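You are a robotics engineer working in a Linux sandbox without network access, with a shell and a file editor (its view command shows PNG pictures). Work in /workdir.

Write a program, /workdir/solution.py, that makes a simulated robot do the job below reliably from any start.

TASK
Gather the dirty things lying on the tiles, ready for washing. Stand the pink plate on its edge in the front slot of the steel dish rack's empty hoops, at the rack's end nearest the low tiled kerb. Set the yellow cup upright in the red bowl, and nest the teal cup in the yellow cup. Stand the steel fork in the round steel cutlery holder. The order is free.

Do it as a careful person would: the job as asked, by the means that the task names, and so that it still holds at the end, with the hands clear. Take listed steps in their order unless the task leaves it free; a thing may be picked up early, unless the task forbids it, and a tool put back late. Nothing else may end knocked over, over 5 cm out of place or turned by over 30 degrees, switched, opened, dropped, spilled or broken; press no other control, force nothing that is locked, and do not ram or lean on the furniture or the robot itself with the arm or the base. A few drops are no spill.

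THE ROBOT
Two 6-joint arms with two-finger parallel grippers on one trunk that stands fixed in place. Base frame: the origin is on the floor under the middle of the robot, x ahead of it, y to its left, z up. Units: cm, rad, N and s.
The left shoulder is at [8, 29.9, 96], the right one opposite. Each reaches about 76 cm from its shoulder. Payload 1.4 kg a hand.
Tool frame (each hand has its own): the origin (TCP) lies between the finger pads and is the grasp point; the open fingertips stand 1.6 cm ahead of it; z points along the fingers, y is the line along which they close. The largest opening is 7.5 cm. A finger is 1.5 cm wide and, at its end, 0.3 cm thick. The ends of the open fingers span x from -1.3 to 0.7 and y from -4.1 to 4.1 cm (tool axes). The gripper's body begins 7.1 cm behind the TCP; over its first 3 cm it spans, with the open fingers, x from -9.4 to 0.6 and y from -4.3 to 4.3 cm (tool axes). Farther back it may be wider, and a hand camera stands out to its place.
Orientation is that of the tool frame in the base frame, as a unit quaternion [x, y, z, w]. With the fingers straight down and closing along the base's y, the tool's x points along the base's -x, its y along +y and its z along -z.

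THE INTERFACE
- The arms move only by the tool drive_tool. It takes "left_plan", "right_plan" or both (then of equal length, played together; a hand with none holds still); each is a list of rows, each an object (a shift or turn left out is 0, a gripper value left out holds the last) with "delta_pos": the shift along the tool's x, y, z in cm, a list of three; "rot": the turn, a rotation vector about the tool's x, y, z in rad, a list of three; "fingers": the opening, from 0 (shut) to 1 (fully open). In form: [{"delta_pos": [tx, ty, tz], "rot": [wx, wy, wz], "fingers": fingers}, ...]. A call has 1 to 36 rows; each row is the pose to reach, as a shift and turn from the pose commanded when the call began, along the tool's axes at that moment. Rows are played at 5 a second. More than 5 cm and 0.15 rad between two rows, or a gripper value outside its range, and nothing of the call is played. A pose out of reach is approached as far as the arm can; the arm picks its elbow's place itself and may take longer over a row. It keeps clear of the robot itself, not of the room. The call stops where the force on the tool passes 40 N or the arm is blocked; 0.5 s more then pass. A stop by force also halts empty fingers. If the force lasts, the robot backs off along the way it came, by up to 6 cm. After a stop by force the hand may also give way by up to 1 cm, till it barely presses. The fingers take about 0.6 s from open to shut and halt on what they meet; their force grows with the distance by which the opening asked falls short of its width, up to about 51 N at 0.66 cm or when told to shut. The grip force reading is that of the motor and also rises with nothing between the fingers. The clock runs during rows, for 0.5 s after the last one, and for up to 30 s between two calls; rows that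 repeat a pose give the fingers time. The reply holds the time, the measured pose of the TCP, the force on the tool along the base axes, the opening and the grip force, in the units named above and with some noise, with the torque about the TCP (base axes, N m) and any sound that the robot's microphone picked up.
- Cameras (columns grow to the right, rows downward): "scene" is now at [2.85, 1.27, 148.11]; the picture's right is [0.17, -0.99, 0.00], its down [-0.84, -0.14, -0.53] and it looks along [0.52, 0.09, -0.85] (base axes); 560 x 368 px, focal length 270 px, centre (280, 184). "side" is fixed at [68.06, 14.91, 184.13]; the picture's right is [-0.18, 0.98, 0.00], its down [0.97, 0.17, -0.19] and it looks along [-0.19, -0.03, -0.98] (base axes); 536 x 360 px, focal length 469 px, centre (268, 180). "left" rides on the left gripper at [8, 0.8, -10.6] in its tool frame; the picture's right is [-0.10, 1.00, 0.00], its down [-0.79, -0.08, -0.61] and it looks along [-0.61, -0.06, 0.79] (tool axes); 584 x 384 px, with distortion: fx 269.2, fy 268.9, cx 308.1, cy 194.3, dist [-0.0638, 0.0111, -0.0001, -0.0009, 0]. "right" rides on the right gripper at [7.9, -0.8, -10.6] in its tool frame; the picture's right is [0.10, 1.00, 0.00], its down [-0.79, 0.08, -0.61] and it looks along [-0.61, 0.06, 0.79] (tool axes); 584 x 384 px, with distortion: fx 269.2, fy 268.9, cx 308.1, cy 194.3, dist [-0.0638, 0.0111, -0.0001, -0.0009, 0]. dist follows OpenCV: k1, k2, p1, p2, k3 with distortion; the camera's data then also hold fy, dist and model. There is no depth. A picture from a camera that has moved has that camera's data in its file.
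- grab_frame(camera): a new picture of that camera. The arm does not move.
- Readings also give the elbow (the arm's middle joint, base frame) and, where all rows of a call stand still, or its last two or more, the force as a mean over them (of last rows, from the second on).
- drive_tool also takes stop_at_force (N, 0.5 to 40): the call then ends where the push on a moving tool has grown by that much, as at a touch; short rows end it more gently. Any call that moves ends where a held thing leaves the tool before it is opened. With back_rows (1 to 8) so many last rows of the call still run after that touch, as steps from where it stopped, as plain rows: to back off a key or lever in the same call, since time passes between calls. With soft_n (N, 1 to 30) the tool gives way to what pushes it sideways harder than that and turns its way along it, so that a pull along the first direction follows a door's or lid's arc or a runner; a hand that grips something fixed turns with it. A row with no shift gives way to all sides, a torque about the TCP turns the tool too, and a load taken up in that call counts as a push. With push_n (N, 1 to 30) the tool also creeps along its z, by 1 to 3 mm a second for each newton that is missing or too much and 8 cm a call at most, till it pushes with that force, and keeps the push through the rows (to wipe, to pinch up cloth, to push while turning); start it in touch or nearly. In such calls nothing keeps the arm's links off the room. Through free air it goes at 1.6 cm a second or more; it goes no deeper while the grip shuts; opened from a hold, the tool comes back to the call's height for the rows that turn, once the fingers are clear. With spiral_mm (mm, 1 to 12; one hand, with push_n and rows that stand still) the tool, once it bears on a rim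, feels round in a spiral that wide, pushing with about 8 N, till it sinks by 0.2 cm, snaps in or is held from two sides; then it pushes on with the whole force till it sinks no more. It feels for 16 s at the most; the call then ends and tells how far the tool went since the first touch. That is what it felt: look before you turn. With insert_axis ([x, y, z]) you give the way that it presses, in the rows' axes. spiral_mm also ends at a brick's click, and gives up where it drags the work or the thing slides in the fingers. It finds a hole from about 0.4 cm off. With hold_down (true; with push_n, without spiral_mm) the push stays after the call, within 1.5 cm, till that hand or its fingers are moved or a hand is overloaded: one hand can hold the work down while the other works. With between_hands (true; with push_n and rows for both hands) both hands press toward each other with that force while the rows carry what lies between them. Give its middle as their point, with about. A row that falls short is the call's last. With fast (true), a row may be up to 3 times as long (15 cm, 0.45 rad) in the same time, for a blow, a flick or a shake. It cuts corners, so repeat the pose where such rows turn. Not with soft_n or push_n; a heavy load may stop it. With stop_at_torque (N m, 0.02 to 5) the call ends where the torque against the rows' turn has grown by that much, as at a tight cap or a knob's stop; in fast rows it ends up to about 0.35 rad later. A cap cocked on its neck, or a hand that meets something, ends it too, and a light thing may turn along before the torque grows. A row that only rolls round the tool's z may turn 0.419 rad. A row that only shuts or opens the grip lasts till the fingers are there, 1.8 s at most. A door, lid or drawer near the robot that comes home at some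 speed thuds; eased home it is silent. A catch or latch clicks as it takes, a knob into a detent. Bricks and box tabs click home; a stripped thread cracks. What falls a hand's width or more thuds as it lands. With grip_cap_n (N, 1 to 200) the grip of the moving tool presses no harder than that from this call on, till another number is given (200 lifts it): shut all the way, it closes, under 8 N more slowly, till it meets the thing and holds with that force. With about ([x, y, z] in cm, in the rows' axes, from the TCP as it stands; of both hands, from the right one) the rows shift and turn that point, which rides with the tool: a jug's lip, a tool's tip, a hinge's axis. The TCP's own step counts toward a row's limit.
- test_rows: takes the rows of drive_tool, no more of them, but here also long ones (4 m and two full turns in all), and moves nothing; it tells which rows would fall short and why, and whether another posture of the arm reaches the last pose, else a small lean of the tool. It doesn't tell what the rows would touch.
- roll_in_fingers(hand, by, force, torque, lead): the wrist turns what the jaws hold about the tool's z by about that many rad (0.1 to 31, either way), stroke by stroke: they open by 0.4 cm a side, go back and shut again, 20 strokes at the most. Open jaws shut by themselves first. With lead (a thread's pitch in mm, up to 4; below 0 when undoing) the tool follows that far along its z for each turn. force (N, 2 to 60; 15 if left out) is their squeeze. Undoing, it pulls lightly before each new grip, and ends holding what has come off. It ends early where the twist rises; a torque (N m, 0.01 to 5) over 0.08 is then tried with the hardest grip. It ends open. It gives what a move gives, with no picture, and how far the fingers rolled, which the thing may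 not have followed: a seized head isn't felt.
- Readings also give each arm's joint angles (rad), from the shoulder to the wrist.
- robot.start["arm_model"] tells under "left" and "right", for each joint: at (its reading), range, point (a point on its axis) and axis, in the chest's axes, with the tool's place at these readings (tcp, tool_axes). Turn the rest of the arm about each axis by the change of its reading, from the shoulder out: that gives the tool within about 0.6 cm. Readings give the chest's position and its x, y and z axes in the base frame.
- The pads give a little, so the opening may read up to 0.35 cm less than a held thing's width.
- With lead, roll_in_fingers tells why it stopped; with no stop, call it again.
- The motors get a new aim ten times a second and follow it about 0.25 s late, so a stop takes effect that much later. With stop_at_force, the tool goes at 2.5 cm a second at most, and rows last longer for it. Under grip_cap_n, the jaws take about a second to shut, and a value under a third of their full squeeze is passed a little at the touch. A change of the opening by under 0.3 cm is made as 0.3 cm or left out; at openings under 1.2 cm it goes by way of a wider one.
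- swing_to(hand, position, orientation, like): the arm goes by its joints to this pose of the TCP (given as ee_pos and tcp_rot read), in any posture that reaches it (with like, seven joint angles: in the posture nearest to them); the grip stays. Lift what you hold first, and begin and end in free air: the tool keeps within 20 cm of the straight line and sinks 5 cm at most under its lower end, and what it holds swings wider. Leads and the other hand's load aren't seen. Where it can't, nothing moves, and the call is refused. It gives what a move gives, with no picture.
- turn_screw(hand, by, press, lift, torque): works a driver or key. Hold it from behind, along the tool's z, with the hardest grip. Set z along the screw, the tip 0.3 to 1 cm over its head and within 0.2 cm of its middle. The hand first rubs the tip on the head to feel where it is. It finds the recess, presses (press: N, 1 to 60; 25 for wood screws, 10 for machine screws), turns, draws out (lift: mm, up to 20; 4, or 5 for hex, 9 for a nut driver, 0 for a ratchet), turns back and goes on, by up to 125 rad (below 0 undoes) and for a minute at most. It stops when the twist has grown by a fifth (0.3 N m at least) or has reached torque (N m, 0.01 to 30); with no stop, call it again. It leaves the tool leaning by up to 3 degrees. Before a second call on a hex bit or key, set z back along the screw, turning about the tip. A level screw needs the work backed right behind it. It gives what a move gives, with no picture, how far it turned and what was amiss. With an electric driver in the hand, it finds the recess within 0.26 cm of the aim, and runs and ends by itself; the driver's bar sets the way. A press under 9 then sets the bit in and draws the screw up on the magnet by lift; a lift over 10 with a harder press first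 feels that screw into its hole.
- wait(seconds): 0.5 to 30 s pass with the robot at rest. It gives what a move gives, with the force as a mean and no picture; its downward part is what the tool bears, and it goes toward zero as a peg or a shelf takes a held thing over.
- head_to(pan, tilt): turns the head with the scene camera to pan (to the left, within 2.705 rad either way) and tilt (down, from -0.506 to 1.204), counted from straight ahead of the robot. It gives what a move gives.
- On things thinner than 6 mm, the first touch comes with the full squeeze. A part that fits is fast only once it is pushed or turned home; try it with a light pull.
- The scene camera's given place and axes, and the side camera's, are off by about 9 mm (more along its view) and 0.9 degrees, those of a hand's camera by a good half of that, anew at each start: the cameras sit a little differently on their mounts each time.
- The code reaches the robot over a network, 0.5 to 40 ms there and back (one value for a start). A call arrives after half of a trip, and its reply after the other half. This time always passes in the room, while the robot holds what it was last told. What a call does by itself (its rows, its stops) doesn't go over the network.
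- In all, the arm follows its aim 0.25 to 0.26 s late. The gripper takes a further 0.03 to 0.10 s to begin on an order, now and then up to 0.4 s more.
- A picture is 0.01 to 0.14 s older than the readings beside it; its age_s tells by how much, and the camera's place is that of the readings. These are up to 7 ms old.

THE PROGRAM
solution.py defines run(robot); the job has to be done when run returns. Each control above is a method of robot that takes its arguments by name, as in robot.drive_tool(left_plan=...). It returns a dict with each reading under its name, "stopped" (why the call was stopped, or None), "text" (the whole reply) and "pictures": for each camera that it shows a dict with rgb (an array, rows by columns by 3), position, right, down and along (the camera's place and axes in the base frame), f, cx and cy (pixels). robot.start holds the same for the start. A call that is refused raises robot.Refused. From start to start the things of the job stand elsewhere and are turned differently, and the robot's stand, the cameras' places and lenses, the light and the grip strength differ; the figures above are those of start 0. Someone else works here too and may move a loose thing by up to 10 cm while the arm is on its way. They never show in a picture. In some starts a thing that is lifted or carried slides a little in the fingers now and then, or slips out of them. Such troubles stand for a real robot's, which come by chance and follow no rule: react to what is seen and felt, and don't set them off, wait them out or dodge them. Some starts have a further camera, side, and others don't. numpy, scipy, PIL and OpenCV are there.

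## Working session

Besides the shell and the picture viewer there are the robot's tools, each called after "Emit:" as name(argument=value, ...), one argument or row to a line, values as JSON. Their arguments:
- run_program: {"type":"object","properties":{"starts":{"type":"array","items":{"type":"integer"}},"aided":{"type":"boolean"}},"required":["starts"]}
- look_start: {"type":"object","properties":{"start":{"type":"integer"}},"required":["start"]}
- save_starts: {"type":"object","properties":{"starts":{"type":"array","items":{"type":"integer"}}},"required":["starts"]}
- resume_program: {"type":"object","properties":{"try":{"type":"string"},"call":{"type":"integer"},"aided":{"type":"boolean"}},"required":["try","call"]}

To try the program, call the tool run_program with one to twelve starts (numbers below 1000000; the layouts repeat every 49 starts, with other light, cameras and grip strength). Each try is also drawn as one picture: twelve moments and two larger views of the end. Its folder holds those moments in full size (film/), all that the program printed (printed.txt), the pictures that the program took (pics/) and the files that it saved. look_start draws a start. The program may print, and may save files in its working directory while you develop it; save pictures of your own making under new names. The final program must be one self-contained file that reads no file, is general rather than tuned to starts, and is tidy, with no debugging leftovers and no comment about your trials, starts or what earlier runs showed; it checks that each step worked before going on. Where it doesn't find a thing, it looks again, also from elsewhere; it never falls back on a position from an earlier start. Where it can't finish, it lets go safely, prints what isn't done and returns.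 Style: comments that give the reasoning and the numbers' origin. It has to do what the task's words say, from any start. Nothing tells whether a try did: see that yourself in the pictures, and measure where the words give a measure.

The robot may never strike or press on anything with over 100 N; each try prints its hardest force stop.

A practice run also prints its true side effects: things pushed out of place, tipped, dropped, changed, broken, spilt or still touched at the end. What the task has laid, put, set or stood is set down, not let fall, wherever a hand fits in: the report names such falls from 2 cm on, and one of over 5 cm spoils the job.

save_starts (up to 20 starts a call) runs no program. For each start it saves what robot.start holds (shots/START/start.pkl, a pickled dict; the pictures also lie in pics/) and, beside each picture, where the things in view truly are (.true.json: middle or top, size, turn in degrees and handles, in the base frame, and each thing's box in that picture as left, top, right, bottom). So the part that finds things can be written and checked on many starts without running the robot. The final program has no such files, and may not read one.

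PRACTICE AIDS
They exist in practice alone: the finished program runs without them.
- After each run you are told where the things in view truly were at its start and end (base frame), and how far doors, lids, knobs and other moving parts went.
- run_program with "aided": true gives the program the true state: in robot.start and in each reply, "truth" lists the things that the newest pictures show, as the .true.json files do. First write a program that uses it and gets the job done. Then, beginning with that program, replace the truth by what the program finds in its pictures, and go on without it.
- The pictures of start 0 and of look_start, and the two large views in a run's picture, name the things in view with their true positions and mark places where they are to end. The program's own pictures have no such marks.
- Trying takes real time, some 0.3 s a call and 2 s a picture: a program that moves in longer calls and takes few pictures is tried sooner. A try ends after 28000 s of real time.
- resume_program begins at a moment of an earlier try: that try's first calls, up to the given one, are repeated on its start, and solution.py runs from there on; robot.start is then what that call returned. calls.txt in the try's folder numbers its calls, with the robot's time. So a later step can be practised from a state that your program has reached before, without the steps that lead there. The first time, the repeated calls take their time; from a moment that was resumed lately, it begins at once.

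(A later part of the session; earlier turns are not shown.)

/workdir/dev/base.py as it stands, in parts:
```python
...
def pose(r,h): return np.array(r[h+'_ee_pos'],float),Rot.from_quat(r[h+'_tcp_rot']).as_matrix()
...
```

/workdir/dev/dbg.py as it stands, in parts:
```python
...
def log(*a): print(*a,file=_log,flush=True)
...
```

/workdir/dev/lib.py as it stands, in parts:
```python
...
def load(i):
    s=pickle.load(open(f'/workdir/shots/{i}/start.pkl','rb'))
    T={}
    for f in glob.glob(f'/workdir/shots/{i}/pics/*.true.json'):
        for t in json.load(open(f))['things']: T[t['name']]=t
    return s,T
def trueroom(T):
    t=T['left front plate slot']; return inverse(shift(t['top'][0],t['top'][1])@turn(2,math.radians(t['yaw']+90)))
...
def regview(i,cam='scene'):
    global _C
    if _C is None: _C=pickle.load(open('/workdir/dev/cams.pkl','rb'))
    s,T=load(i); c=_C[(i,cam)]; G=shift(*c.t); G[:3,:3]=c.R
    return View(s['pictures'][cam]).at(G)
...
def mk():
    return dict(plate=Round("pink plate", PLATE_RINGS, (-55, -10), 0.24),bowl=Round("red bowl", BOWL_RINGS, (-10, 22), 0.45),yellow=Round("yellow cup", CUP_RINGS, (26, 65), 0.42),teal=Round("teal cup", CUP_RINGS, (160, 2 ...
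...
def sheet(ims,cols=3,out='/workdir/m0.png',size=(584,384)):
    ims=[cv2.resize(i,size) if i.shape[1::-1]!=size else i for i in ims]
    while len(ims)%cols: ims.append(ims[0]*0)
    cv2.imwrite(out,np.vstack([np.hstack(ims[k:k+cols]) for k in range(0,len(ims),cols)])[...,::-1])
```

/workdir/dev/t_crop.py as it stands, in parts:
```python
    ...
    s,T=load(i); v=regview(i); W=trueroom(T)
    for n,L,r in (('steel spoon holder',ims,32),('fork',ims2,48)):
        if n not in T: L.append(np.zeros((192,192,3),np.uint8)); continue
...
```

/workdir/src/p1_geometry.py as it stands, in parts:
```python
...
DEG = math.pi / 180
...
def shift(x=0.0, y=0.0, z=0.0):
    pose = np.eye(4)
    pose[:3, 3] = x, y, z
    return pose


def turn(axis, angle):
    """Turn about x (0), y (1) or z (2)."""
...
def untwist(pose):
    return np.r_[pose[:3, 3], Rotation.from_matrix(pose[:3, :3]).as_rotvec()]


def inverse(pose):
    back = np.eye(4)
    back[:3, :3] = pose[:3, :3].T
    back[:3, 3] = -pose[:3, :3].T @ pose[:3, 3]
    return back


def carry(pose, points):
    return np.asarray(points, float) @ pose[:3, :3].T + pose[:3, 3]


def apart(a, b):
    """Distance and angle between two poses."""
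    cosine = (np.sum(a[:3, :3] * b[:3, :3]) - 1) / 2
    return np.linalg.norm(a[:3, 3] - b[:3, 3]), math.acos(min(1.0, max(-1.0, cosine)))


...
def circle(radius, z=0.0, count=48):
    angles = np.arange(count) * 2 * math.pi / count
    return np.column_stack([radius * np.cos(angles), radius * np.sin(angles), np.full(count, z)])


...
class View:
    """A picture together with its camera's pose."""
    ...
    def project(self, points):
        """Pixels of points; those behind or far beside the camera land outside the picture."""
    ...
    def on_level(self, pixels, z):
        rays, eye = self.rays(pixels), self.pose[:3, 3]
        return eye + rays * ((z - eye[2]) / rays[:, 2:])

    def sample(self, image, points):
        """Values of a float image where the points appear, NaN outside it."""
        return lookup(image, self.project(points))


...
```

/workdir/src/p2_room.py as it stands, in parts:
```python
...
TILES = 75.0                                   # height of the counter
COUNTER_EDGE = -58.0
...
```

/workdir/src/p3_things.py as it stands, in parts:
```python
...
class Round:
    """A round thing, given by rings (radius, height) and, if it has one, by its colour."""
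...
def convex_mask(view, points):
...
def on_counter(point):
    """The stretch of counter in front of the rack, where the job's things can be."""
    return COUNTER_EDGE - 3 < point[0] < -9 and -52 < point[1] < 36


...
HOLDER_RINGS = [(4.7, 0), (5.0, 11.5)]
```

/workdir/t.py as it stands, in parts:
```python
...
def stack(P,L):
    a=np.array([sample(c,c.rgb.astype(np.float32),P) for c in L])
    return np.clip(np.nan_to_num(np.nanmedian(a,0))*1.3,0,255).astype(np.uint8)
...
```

View /workdir/m0.png

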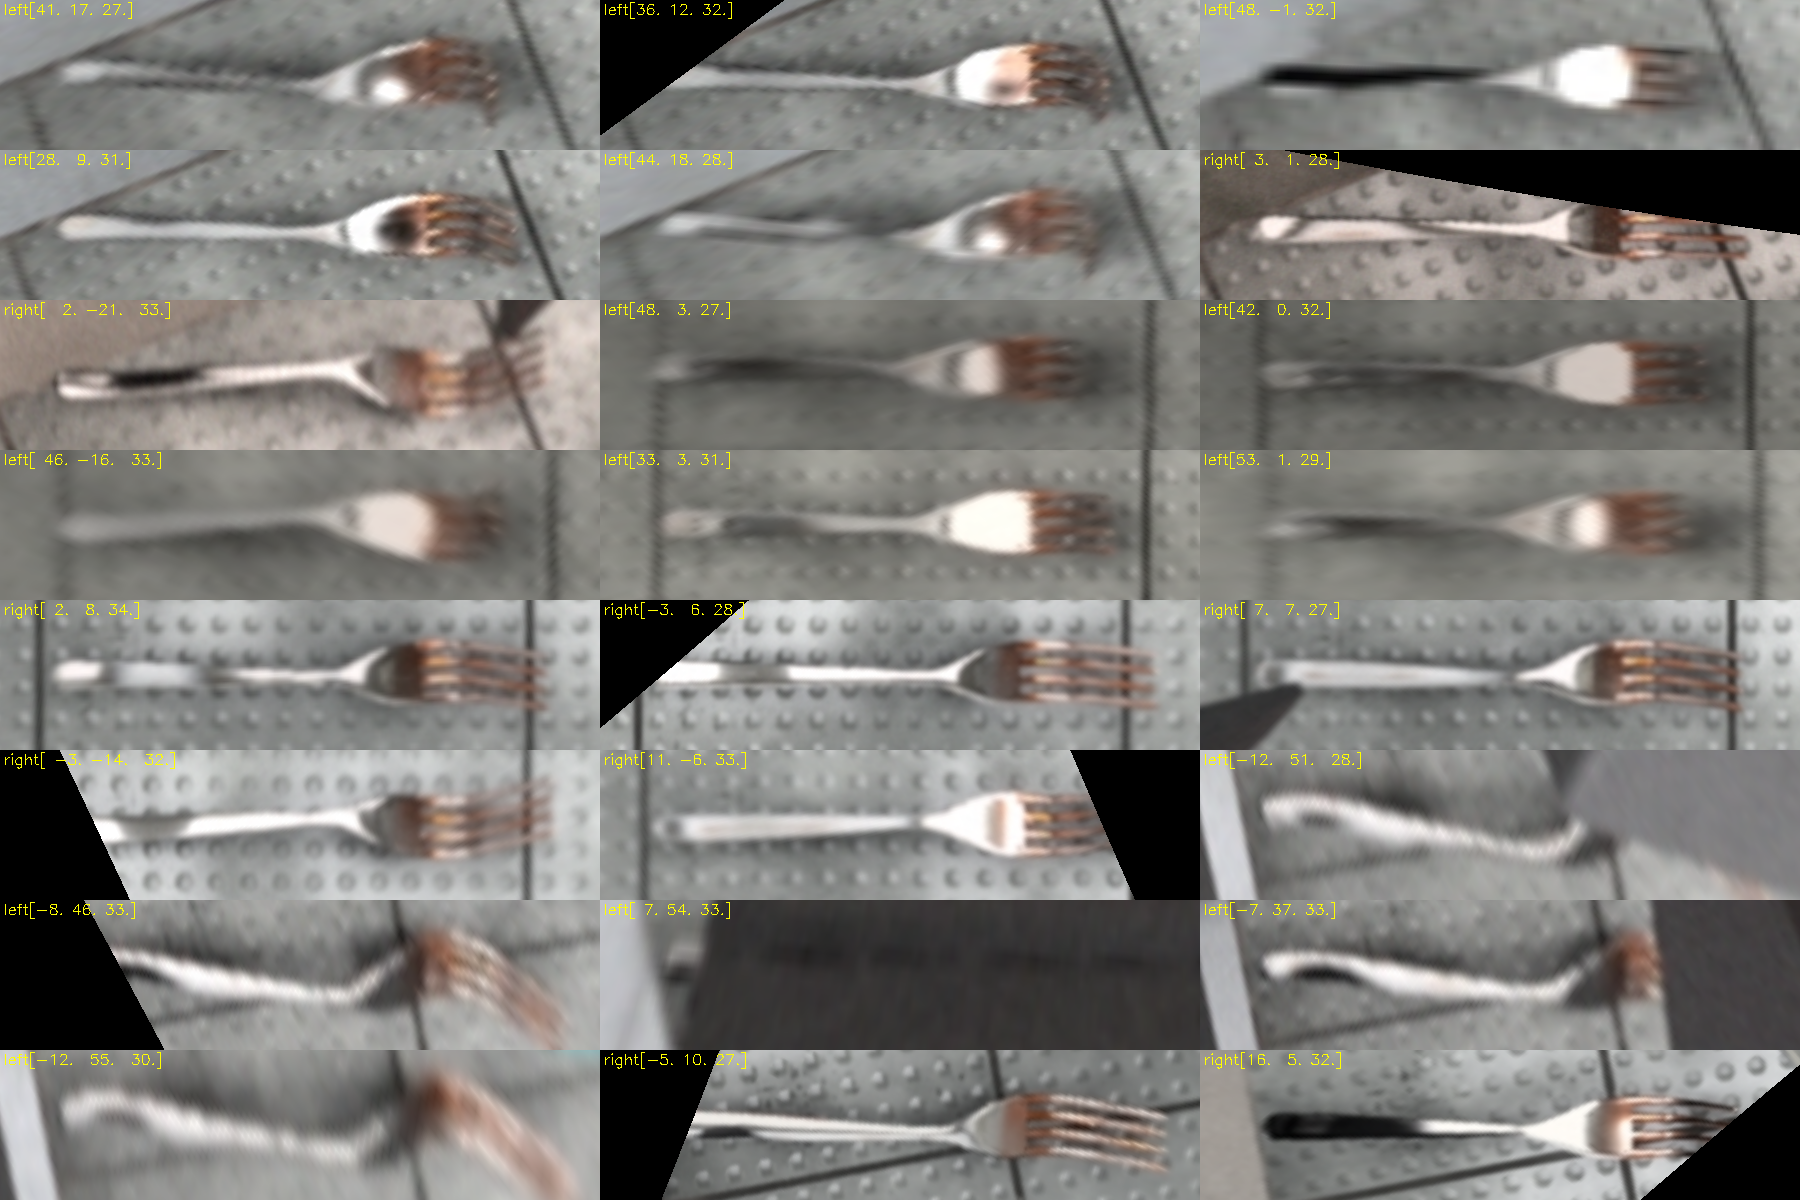

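```bash
cd /workdir && cat > dev/t_hold.py <<'E'
from lib import *
S=pickle.load(open('hv.pkl','rb'))
def mkv(d): v=View.__new__(View); v.__dict__=d; return v
s,T=load(0); print(T['spoon holder']); s,T=load(1); print(T['spoon holder'],T['steel spoon holder'])
def hp(T): t=T['spoon holder']; return carry(trueroom(T),t.get('top') or t['centre'])
# radial profile at several heights
L=[(mkv(d),hp(T)) for o,T in S for c,d,t in o]
ims=[]
for v,p in L:
    xs,ys=np.meshgrid(np.arange(-7,7,.06),np.arange(7,-7,-.06)); im=v.sample(v.rgb.astype(np.float32),np.stack([xs+p[0],ys+p[1],xs*0+86.5],-1))
    if np.isnan(im).mean()<.2:
        im=np.nan_to_num(im).astype(np.uint8).copy()
        for a in circle(4.9,0,16): cv2.circle(im,(int(round((a[0]+7)/.06)),int(round((7-a[1])/.06))),1,(0,255,0),-1)
        cv2.putText(im,str((v.pose[:3,3]-[*p[:2],86.5]).round()),(3,14),0,.5,(255,255,0),1); ims.append(im)
print(len(ims)); sheet(ims[:28],7,'/workdir/m0.png',(234,234))
E
cd dev && python3 t_hold.py
```

```text
{'name': 'spoon holder', 'top': [69.0, 5.0, 75.4], 'size': [6.6, 6.6], 'yaw': -97.0}
{'name': 'spoon holder', 'top': [47.0, -23.2, 75.4], 'size': [6.6, 6.6], 'yaw': 1.0} {'name': 'steel spoon holder', 'centre': [47.0, -23.2, 80.8], 'size': [10.0, 9.8, 11.5], 'yaw': 1.0, 'tilt': 0, 'foot_top_z': [75.0, 86.5]}
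49
```

View /workdir/m0.png

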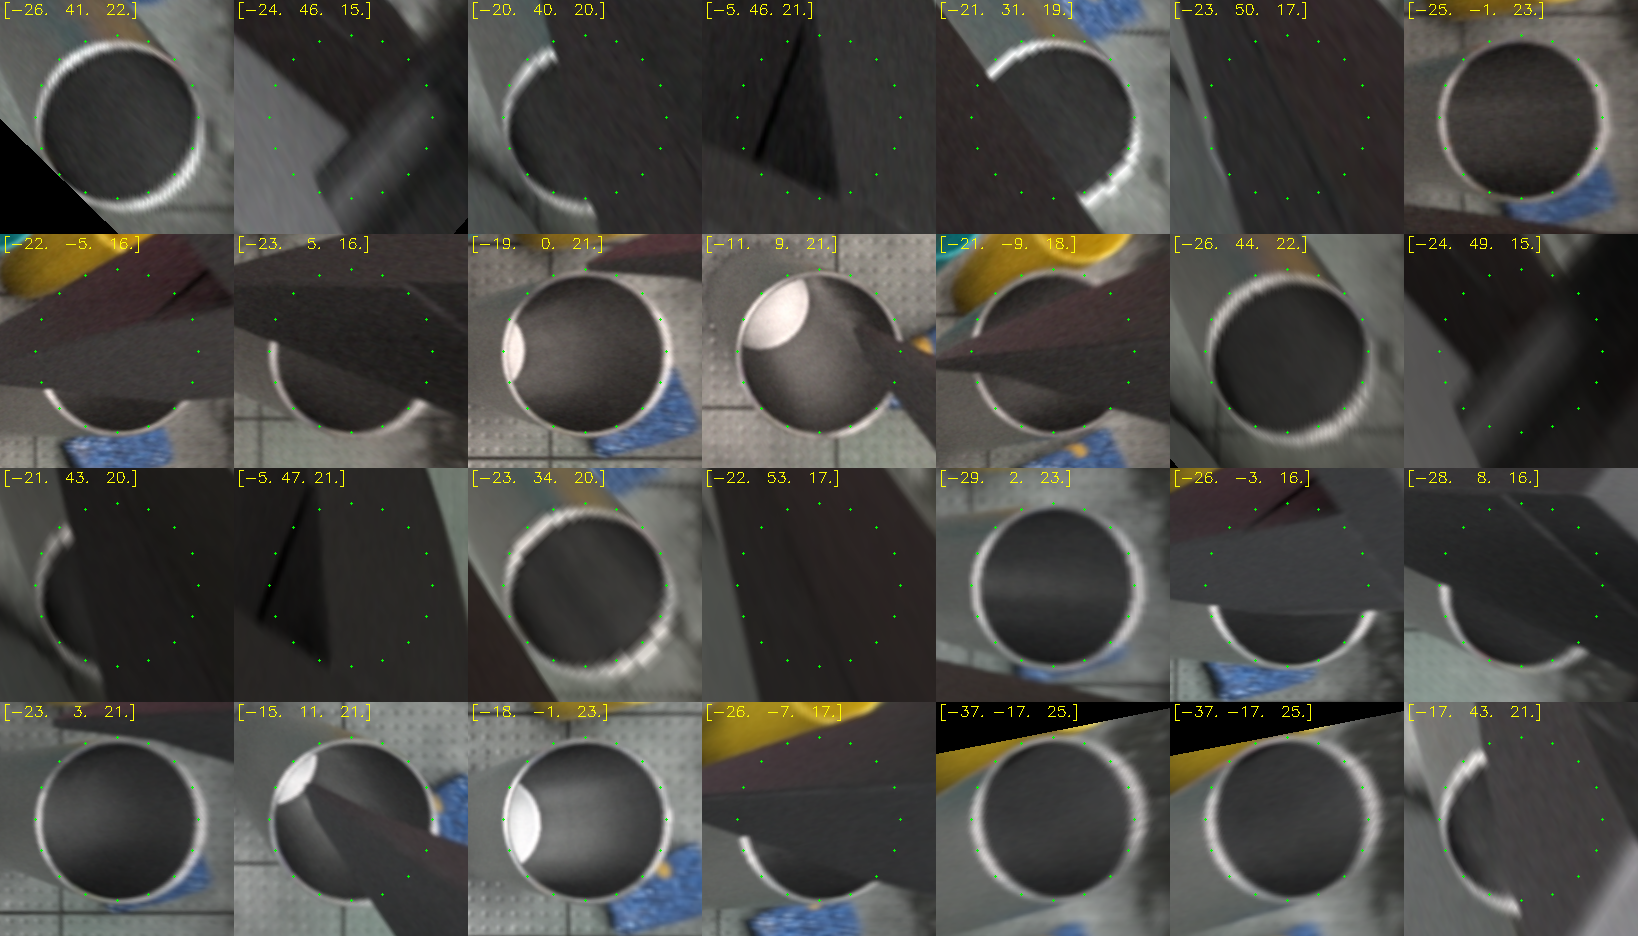

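```bash
cd /workdir && cat > src/p3b_steel.py <<'E'


# Steel has no colour of its own, so the holder and the fork are found by their shapes.
HOLDER_RIM, HOLDER_TOP, HOLDER_FLOOR = 4.8, 86.4, 75.4


def search_holder(view):
    """Finds the holder by its rim, a thin bright ring with darkness inside; returns pose, score."""
    cell = 0.2
    xs, ys = np.arange(COUNTER_EDGE - 3, -4, cell), np.arange(-57, 30, cell)
    grid = np.stack([*np.meshgrid(xs, ys, indexing="ij"), np.full((len(xs), len(ys)), HOLDER_TOP)], -1)
    plan = view.sample(view.grey, grid)

    def moved(offset):
        return cv2.warpAffine(plan, np.array([[1, 0, -offset[1] / cell], [0, 1, -offset[0] / cell]]),
                              plan.shape[::-1], borderValue=np.nan)

    score = np.zeros_like(plan)
    for way in circle(1, count=24):
        rim, inside, outside = (moved(way * (HOLDER_RIM + d)) for d in (0, -0.8, 0.8))
        step = np.clip(rim - inside, -0.1, 0.5) + np.clip(rim - np.maximum(inside, outside), -0.25, 0.25)
        score += np.nan_to_num(step) / (24 * 0.75)
    i, j = np.unravel_index(score.argmax(), score.shape)
    return shift(xs[i], ys[j], TILES), score[i, j]


# The fork's frame: origin on the tiles under its middle, x toward the tines.
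FORK_X = (-9.7, -8.5, -5.0, 0.0, 1.5, 4.0, 5.5, 7.5, 9.7)
FORK_HEIGHT = (0.15, 0.2, 0.7, 1.2, 1.25, 0.25, 0.15, 0.8, 2.1)
FORK_WIDTH = (0.9, 1.0, 0.95, 0.55, 0.8, 2.4, 2.5, 2.5, 2.4)


def fork_points(x, across=0.0, beyond=0.0):
    """Points at x along the fork; across runs from -1 to 1 between its edges, beyond adds cm."""
    x, across, beyond = np.broadcast_arrays(x, across, beyond)
    y = across * np.interp(x, FORK_X, FORK_WIDTH) / 2 + beyond
    return np.stack([x, y, np.interp(x, FORK_X, FORK_HEIGHT)], -1)


def rust(view):
    """How much each pixel looks like the brown stain on the tines, from 0 to 1."""
    red, green, blue = np.log(view.rgb.astype(np.float32) + 12).transpose(2, 0, 1)
    warm, yellow = red - green, green - blue
    grey = np.hypot(warm, yellow) < 0.2        # the camera's colour cast shows on grey things
    warm, yellow = warm - np.median(warm[grey]), yellow - np.median(yellow[grey])
    return np.clip((warm + yellow / 2 - 0.08) / 0.25, 0, 1) * (yellow > -0.03) * (yellow < 1.5 * warm + 0.05)


def fork_scores(view, stain, poses):
    """How well the picture shows the fork at each pose: (stained tines, handle), each up to 1."""
    def seen(image, points):
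        moved = np.einsum("pij,...j->p...i", poses[:, :3, :3], points)
        return view.sample(image, moved + poses[:, :3, 3].reshape(-1, *[1] * (points.ndim - 1), 3))

    tines = np.linspace(5.0, 9.0, 6)[:, None]
    around = np.vstack([fork_points(tines, (-1, 1), (-0.5, 0.5)).reshape(-1, 3),
                        fork_points(np.array([[3.0], [10.7]]), np.linspace(-0.8, 0.8, 4)).reshape(-1, 3)])
    stained = (np.nan_to_num(seen(stain, fork_points(tines, np.linspace(-0.8, 0.8, 6)))).mean((1, 2))
               - np.nan_to_num(seen(stain, around)).mean(1))
    # The handle mirrors its surroundings: piece by piece it is brighter or darker than both sides.
    stations = np.linspace(-9.2, 3.4, 15)[:, None]
    middle = np.median(seen(view.grey, fork_points(stations, (-0.6, -0.2, 0.2, 0.6))), -1)
    sides = seen(view.grey, fork_points(stations, (-1, 1), (-0.35, 0.35)))
    contrast = np.maximum(middle - sides.max(-1), 0.6 * (sides.min(-1) - middle))
    return stained, np.nan_to_num(np.tanh(np.maximum(contrast, 0) / 0.25)).mean(1)


def best_fork(view, stain, poses):
    stained, handle = fork_scores(view, stain, np.array(poses))
    score = np.minimum(stained, 0.25 + stained / 2) + handle
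    k = score.argmax()
    return poses[k], min(2 * stained[k], score[k])


def search_fork(view, others):
    """Tries every brown patch on the tiles, but on no other thing, as the fork's tines."""
    stain = rust(view)
    for thing in others:
        if thing.pose is not None:
            stain *= 1 - cv2.dilate(convex_mask(view, carry(thing.pose, thing.points)), np.ones((3, 3)))
    patches = cv2.morphologyEx((stain > 0.4).astype(np.uint8), cv2.MORPH_CLOSE, np.ones((3, 3)))
    count, _, stats, middles = cv2.connectedComponentsWithStats(patches)
    fits = [(None, 0.0)]
    for k in range(1, count):
        spot = view.on_level(middles[k], TILES + 0.5)[0]
        size = stats[k, cv2.CC_STAT_AREA] * (np.linalg.norm(spot - view.pose[:3, 3]) / view.focal[0]) ** 2
        if 1 < size < 40 and on_counter(spot + (3, 0, 0)):
            poses = [shift(*spot[:2], TILES) @ turn(2, yaw * DEG) @ shift(-x, y)
                     for yaw in range(0, 360, 3) for x in (5.5, 6.5, 7.5) for y in (-0.4, 0, 0.4)]
            pose, score = best_fork(view, stain, poses)
            for step in (0.2, 0.07):
                moves = itertools.product(np.arange(-2, 3) * step, repeat=3)
                pose, score = best_fork(view, stain, [pose @ shift(2 * x, y) @ turn(2, a / 8) for x, y, a in moves])
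            fits.append((pose, score))
    return max(fits, key=lambda fit: fit[1])
E
cat > dev/t_steel.py <<'E'
from lib import *
S=pickle.load(open('hv.pkl','rb'))
def mkv(d): v=View.__new__(View); v.__dict__=d; return v
def forkpose(T):
    W=trueroom(T); t=T['fork']; return W@shift(t['centre'][0],t['centre'][1],75)@turn(2,t['yaw']*DEG)
def hp(T): t=T['spoon holder']; return carry(trueroom(T),t.get('top') or t['centre'])
def test(name,v,T):
    t0=time.time(); P,q=search_holder(v); t1=time.time(); TH=list(mk().values())
    for th in TH: th.pose=shift(*carry(trueroom(T),T[th.name]['centre'])[:2],75) if th.name in T else None
    F,f=search_fork(v,TH); t2=time.time(); F0=forkpose(T)
    px=v.project(carry(F0,fork_points(np.array([-9,7.])))); vis=np.all((px>0)&(px<v.grey.shape[::-1]))
    e=untwist(inverse(F0)@F) if F is not None else np.zeros(6)
    print(name,'holder %.2f'%q,P[:2,3]-hp(T)[:2],'| fork %.2f'%f,e[:2],'%.1f'%(e[5]/DEG),'' if vis else 'OUT','%.2f %.2f'%(t1-t0,t2-t1))
if __name__=='__main__':
  for i in range(40): test(i,regview(i),load(i)[1])
  for o,T in S:
    for k,(c,d,t) in enumerate(o): test(f'{c}{k}',mkv(d),T)
E
cd dev && python3 t_steel.py
```

```text
0 holder 0.81 [ 0.31 -0.16] | fork 0.54 [-0.37  0.02] -0.5  0.05 0.12
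1 holder 0.66 [-0.05  0.23] | fork 0.65 [ 0.8  -0.11] -0.5  0.03 0.16
2 holder 0.30 [-22.07  -4.2 ] | fork 0.25 [-0.38  0.03] -0.6  0.03 0.06Traceback (most recent call last):
  File "/workdir/dev/t_steel.py", line 15, in <module>
    for i in range(40): test(i,regview(i),load(i)[1])
                        ~~~~^^^^^^^^^^^^^^^^^^^^^^^^^
  File "/workdir/dev/t_steel.py", line 13, in test
    print(name,'holder %.2f'%q,P[:2,3]-hp(T)[:2],'| fork %.2f'%f,e[:2],'%.1f'%(e[5]/DEG),'' if vis else 'OUT','%.2f %.2f'%(t1-t0,t2-t1))
                                       ~~^^^
  File "/workdir/dev/t_steel.py", line 6, in hp
    def hp(T): t=T['spoon holder']; return carry(trueroom(T),t.get('top') or t['centre'])
                 ~^^^^^^^^^^^^^^^^
KeyError: 'spoon holder'
```

```bash
cd /workdir/dev && sed -i "s/t=T\['spoon holder'\]; return/t=T.get('spoon holder') or T['steel spoon holder']; return/" t_steel.py && python3 t_steel.py
```

```text
0 holder 0.81 [ 0.31 -0.16] | fork 0.54 [-0.37  0.02] -0.5  0.05 0.10
1 holder 0.66 [-0.05  0.23] | fork 0.65 [ 0.8  -0.11] -0.5  0.03 0.17
2 holder 0.30 [-22.07  -4.2 ] | fork 0.25 [-0.38  0.03] -0.6  0.03 0.06
3 holder 0.59 [ 0.03 -0.07] | fork 0.61 [-0.3   0.18] -0.6  0.04 0.06
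4 holder 0.35 [16.91 16.36] | fork 0.43 [0.98 0.14] -1.4  0.04 0.18
5 holder 0.78 [ 0.46 -0.43] | fork 0.75 [-0.76  0.3 ] 2.5  0.04 0.16
6 holder 0.34 [14.    9.74] | fork 0.48 [-0.14  0.16] 1.4  0.04 0.33
7 holder 0.41 [17.54  2.08] | fork 0.89 [-0.85  0.05] 0.5  0.04 0.06
8 holder 0.62 [0.2  0.09] | fork 0.36 [ 0.48 -0.07] -1.1  0.03 0.06
9 holder 0.75 [ 0.35 -0.23] | fork 0.64 [-0.21 -0.03] 1.6  0.03 0.11
10 holder 0.82 [ 0.41 -0.18] | fork 0.36 [-0.12 -0.19] 2.5  0.04 0.06
11 holder 0.63 [-0.11  0.37] | fork 0.56 [-0.44 -0.44] 1.6  0.04 0.16
12 holder 0.82 [ 0.21 -0.09] | fork 0.69 [-1.05  0.08] -2.1  0.03 0.06
13 holder 0.76 [-0.02 -0.2 ] | fork 0.71 [ 0.15 -0.17] 0.9  0.04 0.11
14 holder 0.47 [ 0.4 -0.1] | fork 0.84 [-0.04  0.04] 0.5  0.04 0.17
15 holder 0.65 [ 0.55 -0.38] | fork 0.75 [ 1.14 -0.39] 1.0  0.04 0.17
16 holder 0.65 [0.23 0.02] | fork 0.62 [-0.2   0.06] -1.5  0.03 0.06
17 holder 0.84 [ 0.53 -0.65] | fork 0.63 [0.28 0.32] 2.9  0.03 0.11
18 holder 0.77 [ 0.37 -0.19] | fork 0.22 [0.12 0.17] -0.9  0.03 0.06
19 holder 0.60 [0.1 0.1] | fork 0.29 [0.51 0.03] -1.0  0.03 0.06
20 holder 0.62 [0.32 0.15] | fork 0.28 [-21.21  10.25] 161.0  0.03 0.17
21 holder 0.74 [ 0.2  -0.14] | fork 0.76 [0.07 0.16] -0.4  0.03 0.06
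22 holder 0.70 [0.07 0.16] | fork 0.59 [ 0.  -0.1] -0.6  0.03 0.16
23 holder 0.58 [ 0.16 -0.1 ] | fork 0.62 [-0.58  0.27] -0.1  0.03 0.11
24 holder 0.84 [ 0.34 -0.32] | fork 0.95 [0.06 0.21] 2.4  0.03 0.16
25 holder 0.71 [ 0.09 -0.13] | fork 0.77 [-0.39  0.05] -0.5  0.04 0.17
26 holder 0.75 [0.26 0.04] | fork 1.08 [-0.42 -2.47] 24.6  0.04 0.11
27 holder 0.43 [-20.8    8.34] | fork 0.67 [-0.54  0.1 ] -0.0  0.04 0.17
28 holder 0.60 [0.18 0.05] | fork 0.70 [-0.69  0.11] -1.1  0.04 0.06
29 holder 0.78 [ 0.3  -0.42] | fork 0.67 [1.36 0.14] 3.5  0.03 0.17
30 holder 0.73 [ 0.28 -0.19] | fork 0.84 [-0.31  0.09] 0.9  0.04 0.06
31 holder 0.32 [-17.3    0.06] | fork 0.27 [-0.09  0.12] -2.4  0.03 0.06
32 holder 0.53 [0.21 0.15] | fork 0.81 [ 0.02 -0.29] 1.4  0.04 0.06
33 holder 0.77 [ 0.16 -0.28] | fork 0.73 [-0.07 -0.22] 0.4  0.03 0.22
34 holder 0.35 [16.99 19.69] | fork 0.57 [11.55  4.83] -139.4  0.04 0.12
35 holder 0.51 [ 0.24 -0.12] | fork 0.58 [-0.06 -0.06] 1.1  0.04 0.06
36 holder 0.34 [16.17 16.02] | fork 0.88 [ 0.39 -0.09] 0.4  0.03 0.06
37 holder 0.86 [ 0.27 -0.37] | fork 0.34 [1.42 0.18] 2.4  0.04 0.16
38 holder 0.67 [-0.07 -0.04] | fork 0.76 [-0.27 -0.32] 1.6  0.03 0.06
39 holder 0.38 [-21.51   0.83] | fork 0.82 [-0.65  0.09] -0.0  0.03 0.06
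left0 holder 0.70 [ 0.34 -0.52] | fork 0.72 [ -1.66 -45.3 ] 68.9 OUT 0.03 0.17
left1 holder 0.23 [-0.26  3.68] | fork 0.94 [-1.59  0.75] -1.5  0.03 0.11
left2 holder 0.28 [-5.66 40.68] | fork 0.34 [32.52 -3.94] 175.4 OUT 0.03 0.06
left3 holder 0.42 [ 0.14 -0.72] | fork 0.86 [-0.97 -0.16] 1.5  0.03 0.10
left4 holder 0.24 [-19.06  -0.52] | fork 0.45 [-1.1  -0.05] -0.0  0.03 0.16
left5 holder 0.26 [10.74 49.68] | fork 0.00 [0. 0.] 0.0 OUT 0.03 0.01
left6 holder 0.36 [18.14 15.28] | fork 0.00 [0. 0.] 0.0 OUT 0.03 0.01
left7 holder 0.58 [ 0.54 -0.32] | fork 0.96 [-0.83 -0.05] 0.5  0.03 0.16
left8 holder 0.28 [15.74  9.88] | fork 0.92 [-1.76  0.6 ] -1.5  0.04 0.17
left9 holder 0.21 [ 8.34 44.08] | fork 0.00 [0. 0.] 0.0 OUT 0.04 0.01
left10 holder 0.20 [ 8.74 43.68] | fork 0.00 [0. 0.] 0.0 OUT 0.04 0.01
right11 holder 0.82 [ 0.14 -0.12] | fork 0.52 [12.77 -2.13] 162.0 OUT 0.04 0.23
right12 holder 0.28 [20.54 -5.32] | fork 0.65 [-0.53 -0.19] 0.6 OUT 0.04 0.31
right13 holder 0.38 [ 0.14 -0.72] | fork 0.64 [-0.4  -0.12] 0.1  0.04 0.17
right14 holder 0.73 [ 0.14 -0.12] | fork 0.28 [20.83  2.07] 73.1 OUT 0.03 0.19
right15 holder 0.27 [-20.26   5.88] | fork 0.74 [-0.59 -0.21] 0.5  0.04 0.54
right16 holder 0.33 [18.14 -0.72] | fork 0.00 [0. 0.] 0.0 OUT 0.04 0.01
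right17 holder 0.53 [ 0.14 -0.12] | fork 0.25 [ 30.58 -19.96] 92.0 OUT 0.04 0.07
right18 holder 0.55 [ 0.14 -0.12] | fork 0.20 [19.81  5.64] -25.0 OUT 0.04 0.12
right19 holder 0.56 [ 0.14 -0.12] | fork 0.46 [11.32 -4.04] 151.0 OUT 0.05 0.42
right20 holder 0.66 [ 0.34 -0.12] | fork 0.00 [0. 0.] 0.0 OUT 0.04 0.01
right21 holder 0.66 [ 0.34 -0.12] | fork 0.00 [0. 0.] 0.0 OUT 0.04 0.01
left0 holder 0.85 [ 0.4  -0.66] | fork 0.76 [-18.79 -38.25] 43.0 OUT 0.04 0.18
left1 holder 0.22 [-25.2  -10.86] | fork 1.12 [-1.94  0.18] -0.0  0.04 0.19
left2 holder 0.25 [17.4  21.34] | fork 0.25 [ 32.55 -12.23] 131.5 OUT 0.04 0.07
left3 holder 0.45 [19.6  21.54] | fork 0.65 [-0.98 -0.07] 0.6  0.04 0.13
left4 holder 0.24 [-6.2   2.54] | fork 0.69 [-0.9  0.1] -0.5  0.04 0.12
left5 holder 0.22 [13.2  49.54] | fork 0.07 [46.62  4.32] 111.6 OUT 0.04 0.07
left6 holder 0.36 [16.2  15.34] | fork 0.06 [ -4.71 -27.18] 168.6 OUT 0.04 0.07
left7 holder 0.87 [ 0.4  -0.66] | fork 0.65 [-0.62 -0.01] 0.5  0.04 0.12
left8 holder 0.32 [20.2  25.14] | fork 1.04 [-1.11 -0.1 ] 1.0  0.04 0.12
left9 holder 0.24 [10.4  43.94] | fork 0.00 [0. 0.] 0.0 OUT 0.03 0.01
left10 holder 0.23 [10.4  43.94] | fork 0.00 [0. 0.] 0.0 OUT 0.03 0.01
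right11 holder 0.81 [ 0.4  -0.26] | fork 0.97 [-0.05  0.06] 0.6  0.03 0.12
right12 holder 0.38 [ 0.4  -0.26] | fork 0.91 [-0.4  -0.01] 0.9  0.04 0.18
right13 holder 0.34 [ 0.6  -0.66] | fork 0.97 [-0.71  0.02] 0.9  0.04 0.13
right14 holder 0.86 [ 0.2  -0.06] | fork 0.31 [36.8  5.1] -136.6 OUT 0.04 0.12
right15 holder 0.27 [-7.    8.34] | fork 0.75 [-0.22 -0.03] 0.9 OUT 0.04 0.32
right16 holder 0.43 [ 0.2  -0.26] | fork 0.54 [-0.61 -0.01] 0.5  0.04 0.07
right17 holder 0.57 [ 0.2  -0.06] | fork 0.19 [ 20.11 -23.36] 63.6 OUT 0.04 0.07
right18 holder 0.56 [ 0.2  -0.06] | fork 0.00 [0. 0.] 0.0 OUT 0.04 0.07
right19 holder 0.33 [ 0.4  -0.46] | fork 0.71 [-0.28  0.03] 0.6 OUT 0.03 0.23
right20 holder 0.74 [ 0.4  -0.06] | fork 0.08 [-0.43  0.07] -0.1 OUT 0.04 0.06
right21 holder 0.71 [ 0.4  -0.06] | fork 0.07 [-0.44  0.09] 0.4 OUT 0.04 0.07
left0 holder 0.33 [ 0.77 -0.18] | fork 0.53 [35.64 -6.05] 161.4 OUT 0.04 0.12
left1 holder 0.29 [-8.63 22.82] | fork 0.52 [-18.03  42.88] -123.1  0.04 0.12
left2 holder 0.24 [ 6.97 46.22] | fork 0.26 [-11.88  55.62] -118.5 OUT 0.04 0.07
left3 holder 0.40 [-0.03 -0.78] | fork 0.70 [-0.09  0.02] -2.9 OUT 0.04 0.12
left4 holder 0.22 [ 16.17 -15.98] | fork 0.29 [-2.44 38.02] 99.1  0.04 0.07
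left5 holder 0.18 [16.57 37.82] | fork 0.24 [-3.45 52.17] -78.6 OUT 0.04 0.07
left6 holder 0.35 [16.97 28.62] | fork 0.00 [0. 0.] 0.0 OUT 0.03 0.01
left7 holder 0.28 [-20.63   4.82] | fork 0.58 [-0.09 -0.1 ] 0.9  0.04 0.12
left8 holder 0.25 [-23.83  -9.18] | fork 0.72 [0.39 0.  ] 0.4  0.04 0.29
left9 holder 0.23 [10.37 48.22] | fork 0.61 [ 0.15 42.8 ] 133.5 OUT 0.04 0.07
left10 holder 0.22 [10.37 48.22] | fork 0.58 [ 0.28 43.2 ] 137.4 OUT 0.04 0.07
right11 holder 0.74 [0.17 0.02] | fork 0.83 [ 0.23 -0.15] 0.6 OUT 0.03 0.30
right12 holder 0.29 [ 0.37 -0.58] | fork 0.82 [13.07  0.97] -173.0 OUT 0.04 0.37
right13 holder 0.46 [ 0.17 -0.38] | fork 0.93 [0. 0.] -0.5 OUT 0.04 0.13
right14 holder 0.47 [ 0.37 -0.18] | fork 0.28 [21.68 33.71] -166.6 OUT 0.04 0.17
right15 holder 0.30 [-7.03 12.22] | fork 0.65 [-0.55 -0.09] 0.4  0.03 0.24
right16 holder 0.43 [16.77  8.22] | fork 0.90 [ 0.05 -0.11] 0.1  0.04 0.07
right17 holder 0.45 [0.37 0.02] | fork 0.34 [20.16 33.81] -170.9 OUT 0.04 0.07
right18 holder 0.46 [0.37 0.02] | fork 0.24 [-20.06  63.64] -59.4 OUT 0.04 0.18
right19 holder 0.47 [0.37 0.02] | fork 0.66 [14.76  1.15] -170.4 OUT 0.04 0.30
right20 holder 0.89 [0.37 0.22] | fork 0.64 [12.85  0.48] -173.6 OUT 0.04 0.07
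right21 holder 0.90 [0.37 0.22] | fork 0.59 [11.49  0.31] -175.0 OUT 0.04 0.07
left0 holder 0.23 [21.29 49.23] | fork 0.49 [-18.48 -40.83] 68.0 OUT 0.04 0.25
left1 holder 0.38 [ 0.09 -0.77] | fork 1.09 [-1.45  0.32] -0.0  0.04 0.18
left2 holder 0.25 [ 4.89 32.43] | fork 0.28 [49.19  5.35] -152.5 OUT 0.05 0.07
left3 holder 0.74 [ 0.09 -0.57] | fork 0.56 [-0.32  0.08] -0.0 OUT 0.04 0.12
left4 holder 0.25 [ 18.29 -24.37] | fork 0.44 [-0.58  0.11] -1.1  0.04 0.23
left5 holder 0.20 [ 5.49 50.03] | fork 0.03 [39.33 -6.98] 47.1 OUT 0.04 0.06
left6 holder 0.40 [18.69 19.23] | fork 0.00 [0. 0.] 0.0 OUT 0.03 0.01
left7 holder 0.27 [ 5.89 -6.57] | fork 0.81 [-0.52  0.03] 0.1  0.04 0.07
left8 holder 0.44 [ 0.09 -0.77] | fork 1.02 [-1.46  0.26] 1.0  0.04 0.12
left9 holder 0.19 [ 8.69 47.03] | fork 0.46 [37.36 -9.03] 53.4 OUT 0.04 0.06
left10 holder 0.20 [ 9.29 46.83] | fork 0.50 [37.35 -9.05] 53.9 OUT 0.04 0.07
right11 holder 0.45 [0.09 0.23] | fork 0.37 [ 21.45 -16.43] -96.6 OUT 0.04 0.18
right12 holder 0.50 [0.09 0.03] | fork 0.49 [ 23.63 -20.04] -115.5 OUT 0.04 0.28
right13 holder 0.55 [0.29 0.03] | fork 0.37 [ 19.97 -24.85] 62.4 OUT 0.04 0.23
right14 holder 0.52 [0.09 0.03] | fork 0.32 [ 57.67 -10.6 ] 135.4 OUT 0.03 0.13
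right15 holder 0.27 [ 3.89 19.23] | fork 0.77 [-0.2   0.15] -0.6  0.04 0.28
right16 holder 0.52 [ 0.09 -0.17] | fork 0.00 [0. 0.] 0.0 OUT 0.04 0.01
right17 holder 0.35 [17.69  4.23] | fork 0.14 [ 14.08 -32.42] 27.4 OUT 0.04 0.06
right18 holder 0.40 [18.89 12.23] | fork 0.22 [41.84  1.68] 19.5 OUT 0.03 0.06
right19 holder 0.64 [0.09 0.03] | fork 0.77 [ 23.96 -18.96] -118.4 OUT 0.04 0.11
right20 holder 0.59 [0.09 0.23] | fork 0.00 [0. 0.] 0.0 OUT 0.04 0.01
right21 holder 0.59 [0.09 0.23] | fork 0.00 [0. 0.] 0.0 OUT 0.03 0.01
```

```bash
cd /workdir/dev && cat > t_steel2.py <<'E'
from t_steel import *
def things(T):
    TH=list(mk().values())+[Round('h',HOLDER_RINGS)]
    for th in TH[:4]:
        n=th.name if th.name in T else 'dirty bowl'; th.pose=shift(*carry(trueroom(T),T[n].get('centre') or T[n]['top'])[:2],75)
    TH[4].pose=shift(*hp(T)[:2],75); return TH
L=[(str(i),regview(i),load(i)[1]) for i in range(40)]+[(f'{n}{c}{k}',mkv(d),T) for n,(o,T) in enumerate(S) for k,(c,d,t) in enumerate(o)]
def crop(v,P,pts,txt):
    im=v.rgb.copy(); px=v.project(carry(P,pts)); 
    for p in px: cv2.circle(im,tuple(np.round(p).astype(int).tolist()),0,(0,255,0),-1)
    r=int(min(200,max(40,np.ptp(px,axis=0).max()*.8))); c=cv2.resize(cv2.getRectSubPix(im,(2*r,2*r),tuple(map(float,px.mean(0)))),(220,220)); cv2.putText(c,txt,(3,14),0,.5,(255,255,0),1); return c
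FP=fork_points(np.linspace(-9.7,9.7,20)[:,None],(-1,1),(-.3,.3)).reshape(-1,3)
if __name__=='__main__':
    bad=[];good=[];hb=[];hg=[]
    for n,v,T in L:
        F,f=search_fork(v,things(T)); F0=forkpose(T)
        if F is not None:
            d,a=apart(F,F0); (good if d<2.5 and a<.15 else bad).append((f,crop(v,F,FP,f'{n} {f:.2f}'),untwist(inverse(F0)@F)))
        P,q=search_holder(v); (hg if np.linalg.norm(P[:2,3]-hp(T)[:2])<1.2 else hb).append((q,crop(v,P,circle(5.3,11.4),f'{n} {q:.2f}')))
    k=lambda x:x[0]
    for l in (good,bad,hg,hb): l.sort(key=k); print(len(l),np.array([x[0] for x in l]))
    print(np.percentile(np.abs([x[2][[0,1,5]]*[1,1,57] for x in good]),[50,90,100],axis=0))
    sheet([x[1] for x in bad[::-1][:16]+good[:8]+hb[::-1][:8]+hg[:8]],8,'/workdir/m0.png',(220,220))
E
python3 t_steel2.py
```

```text
72 [0.07 0.08 0.22 0.25 0.27 0.29 0.34 0.36 0.36 0.43 0.44 0.45 0.48 0.54 0.54 0.56 0.56 0.57 0.58 0.58 0.59 0.61 0.62 0.62 0.63 0.64 0.64 0.65 0.65 0.65 0.65 0.65 0.67
 0.67 0.69 0.69 0.7  0.7  0.71 0.71 0.72 0.73 0.74 0.75 0.75 0.75 0.76 0.76 0.77 0.77 0.81 0.81 0.82 0.83 0.84 0.84 0.86 0.88 0.89 0.9  0.91 0.92 0.93 0.94 0.95 0.96
 0.97 0.97 1.02 1.04 1.09 1.12]
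40 [0.03 0.07 0.14 0.17 0.19 0.2  0.22 0.24 0.24 0.25 0.25 0.26 0.28 0.28 0.28 0.28 0.29 0.31 0.32 0.34 0.34 0.37 0.37 0.46 0.46 0.46 0.49 0.5  0.52 0.52 0.52 0.57 0.58
 0.59 0.61 0.64 0.66 0.77 0.82 1.08]
76 [0.29 0.33 0.33 0.34 0.38 0.38 0.38 0.4  0.42 0.43 0.44 0.45 0.45 0.46 0.46 0.47 0.47 0.47 0.5  0.51 0.52 0.52 0.53 0.53 0.55 0.55 0.56 0.56 0.57 0.58 0.58 0.59 0.59
 0.59 0.6  0.6  0.62 0.62 0.63 0.64 0.65 0.65 0.66 0.66 0.66 0.67 0.7  0.7  0.71 0.71 0.73 0.73 0.74 0.74 0.74 0.74 0.75 0.75 0.76 0.77 0.77 0.78 0.78 0.81 0.81 0.82
 0.82 0.82 0.84 0.84 0.85 0.86 0.86 0.87 0.89 0.9 ]
52 [0.18 0.19 0.2  0.2  0.2  0.21 0.22 0.22 0.22 0.22 0.23 0.23 0.23 0.23 0.24 0.24 0.24 0.24 0.25 0.25 0.25 0.25 0.26 0.27 0.27 0.27 0.27 0.28 0.28 0.28 0.28 0.29 0.3
 0.3  0.32 0.32 0.33 0.34 0.34 0.35 0.35 0.35 0.35 0.36 0.36 0.38 0.4  0.4  0.41 0.43 0.43 0.45]
[[0.43 0.1  0.63]
 [1.33 0.3  2.42]
 [1.94 0.75 3.48]]
```

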